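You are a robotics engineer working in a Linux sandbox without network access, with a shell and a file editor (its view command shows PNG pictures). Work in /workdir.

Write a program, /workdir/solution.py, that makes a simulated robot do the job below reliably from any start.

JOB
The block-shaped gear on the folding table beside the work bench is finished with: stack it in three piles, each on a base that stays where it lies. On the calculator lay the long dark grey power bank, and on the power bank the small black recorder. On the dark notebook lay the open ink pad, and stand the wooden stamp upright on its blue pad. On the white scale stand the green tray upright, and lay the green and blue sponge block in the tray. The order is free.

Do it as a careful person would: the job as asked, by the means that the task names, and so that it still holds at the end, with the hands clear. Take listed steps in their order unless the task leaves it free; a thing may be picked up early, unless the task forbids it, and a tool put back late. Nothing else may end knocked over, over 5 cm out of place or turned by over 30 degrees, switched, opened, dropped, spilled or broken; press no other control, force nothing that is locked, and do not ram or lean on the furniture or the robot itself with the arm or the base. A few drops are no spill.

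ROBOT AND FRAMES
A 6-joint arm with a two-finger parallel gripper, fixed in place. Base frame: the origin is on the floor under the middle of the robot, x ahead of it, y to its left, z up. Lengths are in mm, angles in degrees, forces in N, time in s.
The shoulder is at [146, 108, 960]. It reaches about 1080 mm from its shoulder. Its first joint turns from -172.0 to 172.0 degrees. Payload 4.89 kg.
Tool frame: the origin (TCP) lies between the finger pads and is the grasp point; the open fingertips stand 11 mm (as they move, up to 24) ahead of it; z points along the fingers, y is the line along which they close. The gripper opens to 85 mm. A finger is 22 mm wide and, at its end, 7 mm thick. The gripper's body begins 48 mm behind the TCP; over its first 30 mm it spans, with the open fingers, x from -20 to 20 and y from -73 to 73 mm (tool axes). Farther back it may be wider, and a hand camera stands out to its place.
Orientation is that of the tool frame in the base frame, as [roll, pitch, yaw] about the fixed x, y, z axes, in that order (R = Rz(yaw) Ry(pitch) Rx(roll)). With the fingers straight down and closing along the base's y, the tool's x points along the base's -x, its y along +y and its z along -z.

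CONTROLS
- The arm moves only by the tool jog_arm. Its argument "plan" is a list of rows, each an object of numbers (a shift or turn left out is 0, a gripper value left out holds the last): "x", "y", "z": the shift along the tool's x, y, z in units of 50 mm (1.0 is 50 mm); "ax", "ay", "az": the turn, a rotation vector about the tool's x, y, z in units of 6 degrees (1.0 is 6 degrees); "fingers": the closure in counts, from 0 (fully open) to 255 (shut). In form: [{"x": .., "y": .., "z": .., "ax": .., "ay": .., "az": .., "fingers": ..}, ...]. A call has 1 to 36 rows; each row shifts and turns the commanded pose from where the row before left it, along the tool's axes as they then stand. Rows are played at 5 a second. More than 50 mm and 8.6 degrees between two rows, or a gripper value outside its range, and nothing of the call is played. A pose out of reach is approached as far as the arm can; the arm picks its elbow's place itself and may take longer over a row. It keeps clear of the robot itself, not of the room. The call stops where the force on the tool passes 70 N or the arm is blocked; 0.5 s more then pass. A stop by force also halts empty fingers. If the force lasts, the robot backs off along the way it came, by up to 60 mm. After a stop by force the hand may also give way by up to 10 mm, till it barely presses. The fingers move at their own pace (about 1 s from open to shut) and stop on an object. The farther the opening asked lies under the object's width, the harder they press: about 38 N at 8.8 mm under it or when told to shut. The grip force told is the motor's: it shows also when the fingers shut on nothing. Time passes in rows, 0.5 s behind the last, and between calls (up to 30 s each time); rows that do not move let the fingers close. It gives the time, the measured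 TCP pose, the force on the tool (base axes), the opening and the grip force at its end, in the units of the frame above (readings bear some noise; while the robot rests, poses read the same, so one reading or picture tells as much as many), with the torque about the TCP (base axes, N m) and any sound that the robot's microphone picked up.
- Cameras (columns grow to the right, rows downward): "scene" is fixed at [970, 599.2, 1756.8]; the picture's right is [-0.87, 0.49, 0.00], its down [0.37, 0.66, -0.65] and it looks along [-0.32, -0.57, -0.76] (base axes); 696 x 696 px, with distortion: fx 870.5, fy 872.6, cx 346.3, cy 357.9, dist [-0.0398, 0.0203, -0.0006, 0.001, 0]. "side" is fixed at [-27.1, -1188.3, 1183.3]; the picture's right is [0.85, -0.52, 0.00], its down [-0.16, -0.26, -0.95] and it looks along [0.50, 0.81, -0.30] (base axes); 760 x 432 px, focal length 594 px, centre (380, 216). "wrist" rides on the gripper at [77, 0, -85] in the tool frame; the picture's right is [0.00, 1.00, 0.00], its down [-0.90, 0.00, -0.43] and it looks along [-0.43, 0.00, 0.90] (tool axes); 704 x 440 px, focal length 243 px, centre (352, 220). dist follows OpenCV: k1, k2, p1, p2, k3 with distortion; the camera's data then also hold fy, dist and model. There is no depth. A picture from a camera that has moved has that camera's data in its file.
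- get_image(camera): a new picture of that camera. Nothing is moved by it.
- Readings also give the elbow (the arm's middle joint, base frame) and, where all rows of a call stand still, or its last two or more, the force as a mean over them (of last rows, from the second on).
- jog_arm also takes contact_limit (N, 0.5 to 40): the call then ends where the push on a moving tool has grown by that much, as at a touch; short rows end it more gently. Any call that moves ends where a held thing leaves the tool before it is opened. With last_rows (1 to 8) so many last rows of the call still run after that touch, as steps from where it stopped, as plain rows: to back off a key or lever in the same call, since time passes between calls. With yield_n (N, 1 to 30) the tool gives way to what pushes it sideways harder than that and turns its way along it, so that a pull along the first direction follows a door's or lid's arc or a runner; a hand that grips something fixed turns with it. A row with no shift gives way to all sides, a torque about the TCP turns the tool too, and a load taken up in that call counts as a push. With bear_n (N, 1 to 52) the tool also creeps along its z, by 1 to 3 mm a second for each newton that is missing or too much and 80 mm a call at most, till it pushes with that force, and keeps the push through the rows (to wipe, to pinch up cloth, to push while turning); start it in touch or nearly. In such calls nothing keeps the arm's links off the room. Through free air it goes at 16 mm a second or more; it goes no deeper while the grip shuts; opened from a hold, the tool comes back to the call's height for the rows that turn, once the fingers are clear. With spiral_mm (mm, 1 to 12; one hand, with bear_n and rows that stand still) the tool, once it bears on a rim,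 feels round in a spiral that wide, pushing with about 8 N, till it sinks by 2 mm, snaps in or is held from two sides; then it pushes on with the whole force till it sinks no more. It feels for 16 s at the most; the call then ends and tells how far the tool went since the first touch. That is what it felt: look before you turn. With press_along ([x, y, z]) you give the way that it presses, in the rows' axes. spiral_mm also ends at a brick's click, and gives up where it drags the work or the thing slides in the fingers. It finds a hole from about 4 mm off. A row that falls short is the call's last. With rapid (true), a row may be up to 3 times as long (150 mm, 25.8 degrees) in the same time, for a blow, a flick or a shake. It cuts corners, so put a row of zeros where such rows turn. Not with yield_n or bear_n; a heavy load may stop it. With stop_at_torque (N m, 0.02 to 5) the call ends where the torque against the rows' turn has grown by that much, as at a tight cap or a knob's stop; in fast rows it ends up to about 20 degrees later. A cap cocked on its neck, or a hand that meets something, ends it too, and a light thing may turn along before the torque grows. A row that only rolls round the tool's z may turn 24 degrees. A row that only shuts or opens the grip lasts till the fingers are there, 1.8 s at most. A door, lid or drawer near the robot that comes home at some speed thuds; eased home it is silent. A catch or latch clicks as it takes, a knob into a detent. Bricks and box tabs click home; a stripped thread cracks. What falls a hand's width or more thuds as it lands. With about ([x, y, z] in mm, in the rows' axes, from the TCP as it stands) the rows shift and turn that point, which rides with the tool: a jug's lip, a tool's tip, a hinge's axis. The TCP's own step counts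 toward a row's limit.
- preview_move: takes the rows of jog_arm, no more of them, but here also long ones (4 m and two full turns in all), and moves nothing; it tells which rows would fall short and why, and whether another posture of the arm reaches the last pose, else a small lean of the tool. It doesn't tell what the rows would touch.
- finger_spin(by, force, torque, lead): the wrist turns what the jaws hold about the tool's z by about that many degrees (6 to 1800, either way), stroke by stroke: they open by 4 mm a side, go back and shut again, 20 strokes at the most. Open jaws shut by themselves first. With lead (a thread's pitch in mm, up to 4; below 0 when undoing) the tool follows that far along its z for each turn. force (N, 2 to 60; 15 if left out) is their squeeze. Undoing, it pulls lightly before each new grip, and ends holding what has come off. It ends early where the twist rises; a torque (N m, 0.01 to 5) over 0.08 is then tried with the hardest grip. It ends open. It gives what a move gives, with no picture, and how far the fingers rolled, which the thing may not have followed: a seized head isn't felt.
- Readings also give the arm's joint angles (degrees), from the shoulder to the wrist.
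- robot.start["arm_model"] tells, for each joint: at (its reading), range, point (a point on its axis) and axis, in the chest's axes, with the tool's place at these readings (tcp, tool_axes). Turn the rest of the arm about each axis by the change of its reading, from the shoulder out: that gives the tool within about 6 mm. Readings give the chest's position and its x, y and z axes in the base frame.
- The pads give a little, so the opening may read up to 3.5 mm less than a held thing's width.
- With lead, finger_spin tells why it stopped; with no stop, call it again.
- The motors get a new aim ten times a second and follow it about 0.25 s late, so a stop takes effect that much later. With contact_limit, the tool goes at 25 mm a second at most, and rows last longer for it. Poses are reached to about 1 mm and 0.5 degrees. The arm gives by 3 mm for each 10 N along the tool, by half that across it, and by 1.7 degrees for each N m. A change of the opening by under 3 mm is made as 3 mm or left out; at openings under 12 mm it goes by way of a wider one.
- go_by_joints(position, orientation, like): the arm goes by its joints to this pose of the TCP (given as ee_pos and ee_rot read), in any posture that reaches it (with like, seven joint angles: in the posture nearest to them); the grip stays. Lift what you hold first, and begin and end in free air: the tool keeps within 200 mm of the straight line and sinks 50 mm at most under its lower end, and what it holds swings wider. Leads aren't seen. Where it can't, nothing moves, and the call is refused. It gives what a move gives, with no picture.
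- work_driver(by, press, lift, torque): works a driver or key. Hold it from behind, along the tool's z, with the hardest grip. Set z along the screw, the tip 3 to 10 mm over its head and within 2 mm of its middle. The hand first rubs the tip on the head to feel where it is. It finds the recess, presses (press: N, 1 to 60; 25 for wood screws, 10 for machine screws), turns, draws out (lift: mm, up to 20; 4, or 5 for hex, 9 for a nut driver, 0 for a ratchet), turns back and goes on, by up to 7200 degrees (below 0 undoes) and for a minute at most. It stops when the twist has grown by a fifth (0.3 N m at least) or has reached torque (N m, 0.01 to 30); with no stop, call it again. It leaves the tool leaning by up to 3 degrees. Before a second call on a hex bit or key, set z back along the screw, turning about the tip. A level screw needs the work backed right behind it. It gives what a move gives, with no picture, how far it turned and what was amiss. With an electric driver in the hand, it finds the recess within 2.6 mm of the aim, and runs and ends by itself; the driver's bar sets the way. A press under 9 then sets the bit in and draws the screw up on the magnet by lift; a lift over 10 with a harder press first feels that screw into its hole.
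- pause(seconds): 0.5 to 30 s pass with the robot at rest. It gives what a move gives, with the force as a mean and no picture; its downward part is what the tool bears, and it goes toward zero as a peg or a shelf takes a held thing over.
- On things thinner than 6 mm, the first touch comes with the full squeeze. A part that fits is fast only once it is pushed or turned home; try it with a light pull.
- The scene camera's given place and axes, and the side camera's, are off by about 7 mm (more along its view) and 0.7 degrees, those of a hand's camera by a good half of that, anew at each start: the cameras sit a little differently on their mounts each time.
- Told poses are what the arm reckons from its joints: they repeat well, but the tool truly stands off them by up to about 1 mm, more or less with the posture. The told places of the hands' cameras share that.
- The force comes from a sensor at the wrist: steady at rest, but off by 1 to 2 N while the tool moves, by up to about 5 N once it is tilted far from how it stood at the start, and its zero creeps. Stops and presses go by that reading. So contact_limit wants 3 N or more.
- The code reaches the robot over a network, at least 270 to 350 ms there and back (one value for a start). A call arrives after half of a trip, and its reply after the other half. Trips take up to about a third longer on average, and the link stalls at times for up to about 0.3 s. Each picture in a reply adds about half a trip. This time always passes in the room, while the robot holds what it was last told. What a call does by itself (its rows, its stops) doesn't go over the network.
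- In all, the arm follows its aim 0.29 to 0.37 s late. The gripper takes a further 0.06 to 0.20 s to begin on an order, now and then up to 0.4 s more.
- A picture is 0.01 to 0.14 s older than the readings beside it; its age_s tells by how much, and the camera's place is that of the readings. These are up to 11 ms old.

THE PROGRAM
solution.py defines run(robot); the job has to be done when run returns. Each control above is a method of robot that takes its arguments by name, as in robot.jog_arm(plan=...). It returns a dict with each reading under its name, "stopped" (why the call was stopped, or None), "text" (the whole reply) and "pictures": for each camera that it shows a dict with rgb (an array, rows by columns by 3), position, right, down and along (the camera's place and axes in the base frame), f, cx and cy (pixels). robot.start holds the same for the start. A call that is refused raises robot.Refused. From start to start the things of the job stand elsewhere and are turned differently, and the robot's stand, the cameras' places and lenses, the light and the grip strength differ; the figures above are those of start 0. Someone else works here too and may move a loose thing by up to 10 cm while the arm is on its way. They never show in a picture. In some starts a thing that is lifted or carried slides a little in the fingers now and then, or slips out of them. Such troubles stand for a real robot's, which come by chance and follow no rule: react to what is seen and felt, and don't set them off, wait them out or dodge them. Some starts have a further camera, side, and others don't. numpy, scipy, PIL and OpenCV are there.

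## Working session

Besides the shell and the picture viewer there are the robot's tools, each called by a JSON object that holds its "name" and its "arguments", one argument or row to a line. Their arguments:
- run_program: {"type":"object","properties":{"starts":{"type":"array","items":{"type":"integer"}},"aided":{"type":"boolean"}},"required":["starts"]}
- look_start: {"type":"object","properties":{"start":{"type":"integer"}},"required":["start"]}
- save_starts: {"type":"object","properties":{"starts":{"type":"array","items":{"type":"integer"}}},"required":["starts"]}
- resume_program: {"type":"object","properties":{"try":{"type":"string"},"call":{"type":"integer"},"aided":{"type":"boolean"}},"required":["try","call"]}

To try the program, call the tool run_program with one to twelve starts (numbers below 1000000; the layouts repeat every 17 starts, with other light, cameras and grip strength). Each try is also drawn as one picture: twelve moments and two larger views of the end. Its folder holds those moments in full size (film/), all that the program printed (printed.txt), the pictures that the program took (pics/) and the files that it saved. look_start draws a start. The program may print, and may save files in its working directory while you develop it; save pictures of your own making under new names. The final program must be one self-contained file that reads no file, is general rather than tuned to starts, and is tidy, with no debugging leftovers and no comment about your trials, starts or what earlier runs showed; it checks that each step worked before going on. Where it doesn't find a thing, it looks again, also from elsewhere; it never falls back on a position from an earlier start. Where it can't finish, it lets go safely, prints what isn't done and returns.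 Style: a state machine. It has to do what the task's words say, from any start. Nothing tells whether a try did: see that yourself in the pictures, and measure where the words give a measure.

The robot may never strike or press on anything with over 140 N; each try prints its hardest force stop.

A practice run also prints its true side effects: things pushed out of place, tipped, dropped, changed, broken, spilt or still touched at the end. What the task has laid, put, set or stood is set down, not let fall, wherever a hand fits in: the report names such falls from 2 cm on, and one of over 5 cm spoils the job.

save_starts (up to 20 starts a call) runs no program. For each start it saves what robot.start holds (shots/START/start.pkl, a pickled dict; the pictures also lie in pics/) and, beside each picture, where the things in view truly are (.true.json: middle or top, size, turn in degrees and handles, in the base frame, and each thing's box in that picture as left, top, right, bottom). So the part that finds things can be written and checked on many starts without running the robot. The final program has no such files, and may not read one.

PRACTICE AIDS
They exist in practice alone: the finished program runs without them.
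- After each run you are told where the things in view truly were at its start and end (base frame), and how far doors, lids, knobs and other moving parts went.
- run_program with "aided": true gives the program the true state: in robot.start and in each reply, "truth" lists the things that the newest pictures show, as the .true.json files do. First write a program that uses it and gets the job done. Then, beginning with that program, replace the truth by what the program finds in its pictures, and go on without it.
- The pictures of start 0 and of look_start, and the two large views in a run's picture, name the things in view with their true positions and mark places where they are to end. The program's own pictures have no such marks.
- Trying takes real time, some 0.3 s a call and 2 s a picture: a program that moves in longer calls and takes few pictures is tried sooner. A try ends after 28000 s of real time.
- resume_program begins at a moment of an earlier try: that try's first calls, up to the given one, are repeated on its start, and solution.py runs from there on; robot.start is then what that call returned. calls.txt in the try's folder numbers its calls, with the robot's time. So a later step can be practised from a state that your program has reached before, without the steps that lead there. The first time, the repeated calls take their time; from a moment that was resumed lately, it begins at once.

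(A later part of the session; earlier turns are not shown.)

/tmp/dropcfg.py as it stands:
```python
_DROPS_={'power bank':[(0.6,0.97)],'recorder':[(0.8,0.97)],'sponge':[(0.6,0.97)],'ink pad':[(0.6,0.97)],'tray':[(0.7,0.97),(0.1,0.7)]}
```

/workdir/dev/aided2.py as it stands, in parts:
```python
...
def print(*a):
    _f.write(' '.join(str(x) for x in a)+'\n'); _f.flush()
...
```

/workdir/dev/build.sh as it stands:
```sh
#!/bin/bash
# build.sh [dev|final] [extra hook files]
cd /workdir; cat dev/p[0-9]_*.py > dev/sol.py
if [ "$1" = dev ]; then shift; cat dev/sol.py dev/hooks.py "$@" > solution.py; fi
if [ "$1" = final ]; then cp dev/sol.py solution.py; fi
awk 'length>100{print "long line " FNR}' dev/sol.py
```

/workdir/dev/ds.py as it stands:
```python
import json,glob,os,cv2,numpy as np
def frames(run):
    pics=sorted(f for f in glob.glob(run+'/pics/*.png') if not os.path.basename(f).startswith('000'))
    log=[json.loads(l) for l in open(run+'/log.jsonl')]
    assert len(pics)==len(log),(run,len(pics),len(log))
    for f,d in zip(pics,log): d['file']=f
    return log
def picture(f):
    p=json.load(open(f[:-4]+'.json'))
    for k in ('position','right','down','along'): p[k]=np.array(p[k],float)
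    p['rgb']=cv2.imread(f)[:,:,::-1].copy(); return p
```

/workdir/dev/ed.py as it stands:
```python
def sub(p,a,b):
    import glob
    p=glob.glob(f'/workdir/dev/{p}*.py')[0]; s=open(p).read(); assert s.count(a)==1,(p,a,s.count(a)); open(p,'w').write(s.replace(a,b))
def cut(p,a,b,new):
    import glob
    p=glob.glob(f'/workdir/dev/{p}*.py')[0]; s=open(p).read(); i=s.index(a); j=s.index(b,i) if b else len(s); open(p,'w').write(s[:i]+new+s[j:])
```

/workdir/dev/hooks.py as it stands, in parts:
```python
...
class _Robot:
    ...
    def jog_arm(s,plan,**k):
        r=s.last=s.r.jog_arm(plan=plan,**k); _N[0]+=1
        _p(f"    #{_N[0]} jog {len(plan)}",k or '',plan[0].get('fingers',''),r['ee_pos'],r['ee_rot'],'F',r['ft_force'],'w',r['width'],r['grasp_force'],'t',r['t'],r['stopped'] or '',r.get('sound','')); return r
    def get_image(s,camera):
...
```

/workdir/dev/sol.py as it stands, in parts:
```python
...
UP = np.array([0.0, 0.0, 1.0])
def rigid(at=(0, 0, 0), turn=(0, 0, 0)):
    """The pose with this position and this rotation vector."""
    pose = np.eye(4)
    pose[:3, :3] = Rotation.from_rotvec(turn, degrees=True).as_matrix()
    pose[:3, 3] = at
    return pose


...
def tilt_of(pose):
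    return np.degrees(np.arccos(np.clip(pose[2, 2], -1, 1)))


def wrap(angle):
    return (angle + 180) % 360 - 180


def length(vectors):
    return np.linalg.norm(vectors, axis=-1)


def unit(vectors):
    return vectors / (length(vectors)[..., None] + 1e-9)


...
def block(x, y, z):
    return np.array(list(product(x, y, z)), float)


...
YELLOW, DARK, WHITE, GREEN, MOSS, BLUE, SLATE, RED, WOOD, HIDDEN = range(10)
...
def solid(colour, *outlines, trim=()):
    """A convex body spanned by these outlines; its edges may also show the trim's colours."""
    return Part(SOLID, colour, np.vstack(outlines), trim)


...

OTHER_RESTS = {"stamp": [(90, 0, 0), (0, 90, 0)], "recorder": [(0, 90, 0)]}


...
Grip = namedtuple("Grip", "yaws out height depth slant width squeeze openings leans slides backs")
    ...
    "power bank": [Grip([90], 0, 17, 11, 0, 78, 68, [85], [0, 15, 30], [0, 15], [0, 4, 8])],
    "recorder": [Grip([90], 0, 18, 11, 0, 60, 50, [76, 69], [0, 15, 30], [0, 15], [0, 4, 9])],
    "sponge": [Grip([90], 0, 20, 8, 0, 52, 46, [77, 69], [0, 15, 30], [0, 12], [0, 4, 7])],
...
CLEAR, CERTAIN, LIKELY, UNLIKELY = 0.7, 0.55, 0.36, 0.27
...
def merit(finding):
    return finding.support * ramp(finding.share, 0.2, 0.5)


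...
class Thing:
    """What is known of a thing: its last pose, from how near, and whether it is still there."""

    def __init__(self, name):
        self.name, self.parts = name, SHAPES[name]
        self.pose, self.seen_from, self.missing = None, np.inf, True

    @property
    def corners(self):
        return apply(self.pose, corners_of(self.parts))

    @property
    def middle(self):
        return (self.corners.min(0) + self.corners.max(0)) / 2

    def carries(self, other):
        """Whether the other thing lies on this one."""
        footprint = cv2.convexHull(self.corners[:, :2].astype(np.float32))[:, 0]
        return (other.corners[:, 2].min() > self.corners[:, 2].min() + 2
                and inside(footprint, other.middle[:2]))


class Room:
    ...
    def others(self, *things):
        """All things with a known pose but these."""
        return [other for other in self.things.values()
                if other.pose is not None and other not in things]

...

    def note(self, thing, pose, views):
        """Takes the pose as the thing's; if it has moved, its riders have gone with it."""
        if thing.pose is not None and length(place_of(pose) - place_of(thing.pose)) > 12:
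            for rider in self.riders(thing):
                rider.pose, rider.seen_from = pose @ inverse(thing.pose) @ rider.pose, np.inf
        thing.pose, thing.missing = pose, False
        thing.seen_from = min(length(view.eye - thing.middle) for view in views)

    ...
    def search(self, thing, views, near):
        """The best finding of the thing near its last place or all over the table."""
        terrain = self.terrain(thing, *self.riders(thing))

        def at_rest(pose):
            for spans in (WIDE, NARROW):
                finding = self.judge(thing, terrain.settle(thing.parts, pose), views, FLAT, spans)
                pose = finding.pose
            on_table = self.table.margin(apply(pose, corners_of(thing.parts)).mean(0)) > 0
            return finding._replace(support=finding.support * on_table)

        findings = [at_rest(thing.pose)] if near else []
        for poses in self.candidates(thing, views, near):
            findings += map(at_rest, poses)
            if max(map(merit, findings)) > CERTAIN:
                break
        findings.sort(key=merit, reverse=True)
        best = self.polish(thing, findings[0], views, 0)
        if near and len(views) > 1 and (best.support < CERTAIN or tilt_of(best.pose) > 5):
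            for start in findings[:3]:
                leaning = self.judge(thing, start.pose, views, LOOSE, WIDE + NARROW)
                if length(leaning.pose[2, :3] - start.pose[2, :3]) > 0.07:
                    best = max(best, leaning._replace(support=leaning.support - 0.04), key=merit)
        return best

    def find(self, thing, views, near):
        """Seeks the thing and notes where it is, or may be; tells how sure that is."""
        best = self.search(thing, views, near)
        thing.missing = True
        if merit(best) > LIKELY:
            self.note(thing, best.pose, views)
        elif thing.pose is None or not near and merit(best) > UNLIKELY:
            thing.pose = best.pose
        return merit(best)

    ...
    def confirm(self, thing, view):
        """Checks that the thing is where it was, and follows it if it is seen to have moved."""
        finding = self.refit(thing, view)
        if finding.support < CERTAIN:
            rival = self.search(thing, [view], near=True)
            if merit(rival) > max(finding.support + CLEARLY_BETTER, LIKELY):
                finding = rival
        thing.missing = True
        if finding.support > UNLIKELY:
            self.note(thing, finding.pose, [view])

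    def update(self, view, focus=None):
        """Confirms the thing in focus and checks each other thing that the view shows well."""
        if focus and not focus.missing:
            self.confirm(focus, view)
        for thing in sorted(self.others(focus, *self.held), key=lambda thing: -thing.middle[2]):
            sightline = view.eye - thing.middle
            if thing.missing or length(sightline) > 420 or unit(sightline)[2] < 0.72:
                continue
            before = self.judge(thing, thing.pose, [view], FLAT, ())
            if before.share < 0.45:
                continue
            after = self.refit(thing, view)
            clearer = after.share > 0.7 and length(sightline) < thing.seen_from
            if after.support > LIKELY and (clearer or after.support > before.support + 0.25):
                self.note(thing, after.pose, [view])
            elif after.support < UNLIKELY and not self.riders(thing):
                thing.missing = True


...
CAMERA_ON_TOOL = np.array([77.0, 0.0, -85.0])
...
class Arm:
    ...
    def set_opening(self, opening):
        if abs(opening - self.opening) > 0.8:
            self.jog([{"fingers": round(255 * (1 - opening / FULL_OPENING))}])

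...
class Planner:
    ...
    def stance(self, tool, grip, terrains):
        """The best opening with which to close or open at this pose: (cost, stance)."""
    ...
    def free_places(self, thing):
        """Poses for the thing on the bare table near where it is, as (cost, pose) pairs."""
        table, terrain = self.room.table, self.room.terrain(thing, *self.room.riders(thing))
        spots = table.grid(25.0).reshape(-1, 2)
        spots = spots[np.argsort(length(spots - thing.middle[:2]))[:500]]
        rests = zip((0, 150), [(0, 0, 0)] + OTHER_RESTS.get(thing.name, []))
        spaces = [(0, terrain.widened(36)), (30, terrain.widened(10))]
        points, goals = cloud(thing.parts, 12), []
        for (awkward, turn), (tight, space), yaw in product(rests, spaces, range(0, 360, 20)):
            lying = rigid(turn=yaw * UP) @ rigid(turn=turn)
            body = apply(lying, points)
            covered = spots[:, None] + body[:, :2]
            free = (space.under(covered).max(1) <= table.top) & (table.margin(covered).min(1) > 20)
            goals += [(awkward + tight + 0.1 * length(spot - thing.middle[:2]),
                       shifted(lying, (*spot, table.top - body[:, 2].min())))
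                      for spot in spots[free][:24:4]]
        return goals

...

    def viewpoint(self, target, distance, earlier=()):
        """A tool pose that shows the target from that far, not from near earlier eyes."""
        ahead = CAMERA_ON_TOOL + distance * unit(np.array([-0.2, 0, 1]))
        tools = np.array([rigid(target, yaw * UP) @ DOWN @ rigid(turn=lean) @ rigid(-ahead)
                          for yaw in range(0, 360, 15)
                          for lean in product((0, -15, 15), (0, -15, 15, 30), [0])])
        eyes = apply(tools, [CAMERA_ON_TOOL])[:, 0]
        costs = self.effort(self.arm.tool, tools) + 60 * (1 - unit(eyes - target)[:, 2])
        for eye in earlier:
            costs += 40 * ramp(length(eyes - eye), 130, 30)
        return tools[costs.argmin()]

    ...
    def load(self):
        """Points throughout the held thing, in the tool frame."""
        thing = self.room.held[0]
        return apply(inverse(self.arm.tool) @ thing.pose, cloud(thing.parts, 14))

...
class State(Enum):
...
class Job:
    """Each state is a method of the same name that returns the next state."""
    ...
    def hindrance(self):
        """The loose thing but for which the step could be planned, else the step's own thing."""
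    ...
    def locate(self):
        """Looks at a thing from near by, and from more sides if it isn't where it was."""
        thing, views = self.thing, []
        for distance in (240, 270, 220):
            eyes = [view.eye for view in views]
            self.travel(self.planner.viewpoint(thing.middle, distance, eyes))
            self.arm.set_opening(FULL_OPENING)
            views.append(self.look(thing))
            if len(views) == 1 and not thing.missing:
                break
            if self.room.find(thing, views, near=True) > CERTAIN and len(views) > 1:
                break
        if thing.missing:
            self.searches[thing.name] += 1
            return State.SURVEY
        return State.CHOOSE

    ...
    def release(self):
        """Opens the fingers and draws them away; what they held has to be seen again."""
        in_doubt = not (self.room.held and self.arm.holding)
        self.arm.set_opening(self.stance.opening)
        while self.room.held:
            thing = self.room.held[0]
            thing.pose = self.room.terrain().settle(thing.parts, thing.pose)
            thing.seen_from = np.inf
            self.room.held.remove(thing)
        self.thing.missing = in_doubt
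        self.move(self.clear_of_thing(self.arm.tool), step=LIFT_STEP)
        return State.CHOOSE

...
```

```bash
cd /workdir/dev; python - <<'E'
from ed import *
sub('p2','''OTHER_RESTS = {"stamp": [(90, 0, 0), (0, 90, 0)], "recorder": [(0, 90, 0)]}
''','''# Turns from upright: those in which a thing may lie after a fall, and those in which it may be
# let go on the way back to upright. From its slant the recorder sinks onto its underside.
OTHER_RESTS = {"stamp": [(90, 0, 0), (0, 90, 0)], "recorder": [(0, 90, 0), (0, -90, 0)]}
HALFWAY_UP = {"stamp": [(90, 0, 0)], "recorder": [(0, 48, 0), (0, -48, 0)]}
''')
sub('p4','''    "recorder": [Grip([90], 0, 18, 11, 0, 60, 50, [76, 69], [0, 15, 30], [0, 15], [0, 4, 9])],''',
'''    "recorder": [Grip([90], 0, 18, 11, 0, 60, 50, [76, 69], [0, 15, 30], [0, 15], [0, 4, 9]),
                 Grip([90, 270], -20, 15, 11, 90, 30, 20, [56, 44], [0, 15], [0, 15], [0, 4])],''')
sub('p4','''            if max(map(merit, findings)) > CERTAIN:
                break
        findings.sort(key=merit, reverse=True)
''','''            findings.sort(key=merit, reverse=True)
            if merit(findings[0]) > CERTAIN and not toppled(findings[0].pose):
                break
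''')
sub('p1','''def wrap(angle):''','''def toppled(pose):
    return tilt_of(pose) > 60


def wrap(angle):''')
sub('p6','''        rests = zip((0, 150), [(0, 0, 0)] + OTHER_RESTS.get(thing.name, []))
''','''        rests = [(0, (0, 0, 0))] + [(150, turn) for turn in HALFWAY_UP.get(thing.name, [])]
''')
cut('p6','    def viewpoint(self','        tools = np.array([rigid(target','''    def viewpoint(self, thing, distance, earlier):
        """A tool pose that shows the thing from that far, and from another side than before."""
        target, side = thing.middle, UP
        if earlier and toppled(thing.pose):
            side = unit(UP - thing.pose[:3, 2] * np.sign(thing.pose[:3, 2] @ (earlier[-1] - target)))
        ahead = CAMERA_ON_TOOL + distance * unit(np.array([-0.2, 0, 1]))
''')
sub('p6','60 * (1 - unit(eyes - target)[:, 2])','60 * (1 - unit(eyes - target) @ side)')
sub('p7','self.planner.viewpoint(thing.middle, distance, eyes)','self.planner.viewpoint(thing, distance, eyes)')
sub('p7','''            if self.room.find(thing, views, near=True) > CERTAIN and len(views) > 1:
                break''','''            sure = self.room.find(thing, views, near=True) > CERTAIN
            if sure and len(views) > 1 and not toppled(thing.pose):
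                break''')
sub('p7','in_doubt = not (self.room.held and self.arm.holding)','in_doubt = not (self.step and self.room.held and self.arm.holding)')
# tolerance for things that never showed clearly
sub('p4','''        self.pose, self.seen_from, self.missing = None, np.inf, True
''','''        self.pose, self.seen_from, self.support, self.missing = None, np.inf, 1.0, True
''')
sub('p4','''    """What is known of a thing: its last pose, from how near, and whether it is still there."""''','''    """A thing's last pose, from how near and how well it was seen, and if it has gone since."""''')
sub('p4','''    def note(self, thing, pose, views):
        """Takes the pose as the thing's; if it has moved, its riders have gone with it."""
''','''    def note(self, thing, finding, views):
        """Takes the pose as the thing's; if it has moved, its riders have gone with it."""
        pose = finding.pose
''')
sub('p4','thing.pose, thing.missing = pose, False','thing.pose, thing.support, thing.missing = pose, finding.support, False')
sub('p4','self.note(thing, best.pose, views)','self.note(thing, best, views)')
sub('p4','''        if finding.support > UNLIKELY:
            self.note(thing, finding.pose, [view])''','''        if finding.support > np.clip(0.7 * thing.support, 0.8 * UNLIKELY, UNLIKELY):
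            self.note(thing, finding, [view])''')
sub('p4','self.note(thing, after.pose, [view])','self.note(thing, after, [view])')
E
bash build.sh; cat > resume.py <<'E'

# practice only: makes a resumed try look like a start
_run2=run
def run(robot):
    s=dict(robot.start); print(sorted(s)); r=robot.jog_arm(plan=[{'fingers':0}]); r=robot.jog_arm(plan=[{'z':-0.6}]*5)
    s.update({k:v for k,v in r.items()}); s['pictures']={c:robot.get_image(camera=c)['pictures'][c] for c in ('scene','wrist')}
    s.setdefault('arm_model',{'point':[[146,108,0.1]]}); robot.start=s; _run2(robot)
E
grep -n "DROP recorder" -A4 ../runs/014_start38/out.txt | cut -c1-150; sed -n 50,58p ../runs/014_start38/calls.txt | cut -c1-120; python - <<'E'
import pickle;d=pickle.load(open('/workdir/shots/4/start.pkl','rb'));print(d['arm_model']['point'][0],d['chest position'])
E
```

```text
long line 1112
118:    DROP recorder 0.91
119-    #53 jog 10   [656.1, -111.7, 785.3] [179.7, -2.6, 78.4] F [0.4, 0.3, 0.0] w 66.3 0.0 t 114.0  
120-RELEASE recorder power bank cpu 19
121-    #54 jog 1  27 [656.1, -111.7, 785.3] [179.9, -2.8, 78.4] F [0.6, 0.0, -0.1] w 76.5 0.0 t 115.6  
122-    #55 jog 3   [656.3, -112.0, 805.5] [179.9, -2.8, 78.4] F [0.9, -0.1, -0.3] w 76.5 0.1 t 117.3  
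50 106.3 s get_image
51 108.3 s jog_arm
52 110.2 s jog_arm
53 114.0 s jog_arm
54 115.6 s jog_arm
55 117.3 s jog_arm
56 118.8 s jog_arm
57 120.3 s jog_arm
58 121.7 s jog_arm
[60.0, 0.0, 0.0] [-0.1, -0.0, 960.1]
```

```bash
cd /workdir/dev; sed -i 's/\[\[146,108,0.1\]\]/[[60,0,0]]/' resume.py; python - <<'E'
from ed import *
sub('p6','''            side = unit(UP - thing.pose[:3, 2] * np.sign(thing.pose[:3, 2] @ (earlier[-1] - target)))
''','''            axis = thing.pose[:3, 2]
            side = unit(UP - axis * np.sign(axis @ (earlier[-1] - target)))
''')
E
cd ..; bash dev/build.sh dev dev/resume.py
```

```text
(no output)
```

{"name": "resume_program", "arguments": {
  "try": "014_start38",
  "call": 55,
  "aided": true
}}

```text
start 38: the program ran to its end; ended at 463 s after 140 calls; force stops 0; side effects: recorder tipped; picture: runs/015_start38/film.png
truly, at the start (base frame, mm): power bank middle [511.0, -55.0, 714.0], turned -161.0 degrees; calculator middle [655.0, -120.0, 710.0], turned -12.0 degrees; small recorder middle [530.0, -220.0, 715.0], turned 173.0 degrees; ink pad middle [606.0, -542.0, 708.0], turned -131.0 degrees; notebook middle [904.0, 67.0, 706.0], turned 3.0 degrees; rubber stamp middle [487.0, 214.0, 734.0], turned -21.0 degrees; ink pad top [579.0, -518.0, 714.0], turned -131.0 degrees; green parts tray middle [700.0, -300.0, 717.0], turned -90.0 degrees; kitchen scale pan top [700.0, 138.0, 718.0], turned 0.0 degrees; sponge middle [547.0, -348.0, 716.0]; pass tray top [700.0, -300.0, 704.0], turned -90.0 degrees; power bank key middle [507.0, -119.0, 728.0], slid to -0.0 (shut 0.0, open 2.0); desk fan vanes middle [896.0, -256.0, 965.0], turned to -0.0 degrees (shut 0.0, open 180.0); desk fan middle [889.0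, -215.0, 899.0], turned 10.0 degrees; kitchen scale tare button middle [755.0, 34.0, 719.0], slid to -0.0 (shut 0.0, open 2.0); kitchen scale middle [700.0, 120.0, 709.0], turned 0.0 degrees
truly, at the end (base frame, mm): power bank middle [655.0, -123.0, 729.0], turned 168.0 degrees; calculator middle [685.0, -120.0, 710.0], turned -15.0 degrees; small recorder middle [574.0, -99.0, 730.0], turned -125.0 degrees; ink pad middle [894.0, 80.0, 721.0], turned -177.0 degrees; notebook middle [904.0, 67.0, 706.0], turned 3.0 degrees; rubber stamp middle [892.0, 116.0, 761.0], turned 3.0 degrees; ink pad top [892.0, 115.0, 727.0], turned -177.0 degrees; green parts tray middle [704.0, 139.0, 735.0], turned -90.0 degrees; kitchen scale pan top [700.0, 138.0, 718.0], turned 0.0 degrees; sponge middle [704.0, 138.0, 738.0]; pass tray top [704.0, 139.0, 722.0], turned -90.0 degrees; power bank key middle [618.0, -176.0, 741.0], slid to -0.0 (shut 0.0, open 2.0); desk fan vanes middle [896.0, -256.0, 965.0], turned to 0.0 degrees (shut 0.0, open 180.0); desk fan middle [889.0, -215.0, 899.0], turned 10.0 degrees; kitchen scale tare button middle [755.0, 34.0, 719.0], slid to -0.0 (shut 0.0, open 2.0); desk fan speed dial middle [901.0, -284.0, 747.0], turned to 0.0 degrees (shut 0.0, open 120.0)
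truly, parts that move: power bank key slides from 0 (shut) to 2 (open) mm: -0 at the start, -0 to -0 on the way, -0 at the end; desk fan vanes turns from 0 (shut) to 180 (open) degrees: -0 at the start, -0 to -0 on the way, 0 at the end; kitchen scale tare button slides from 0 (shut) to 2 (open) mm: -0 at the start, -0 to -0 on the way, -0 at the end; desk fan speed dial turns from 0 (shut) to 120 (open) degrees: 0 at the start, 0 to 0 on the way, 0 at the end
['arm_model', 'chest axes', 'chest position', 'ee_pos', 'ee_rot', 'elbow', 'ft_force', 'grasp_force', 'joint angles', "joints allow a turn about the tool's z of", 'pictures', 'stopped', 't', 'text', 'truth', 'width', 'wrist_torque']
Not done: the power bank is not in its place on the calculator.
Not done: the recorder is not in its place on the power bank.
END {'sponge': 1, 'ink pad': 1, 'stamp': 1, 'tray': 1} {'calculator': 3} [136, 49]
```

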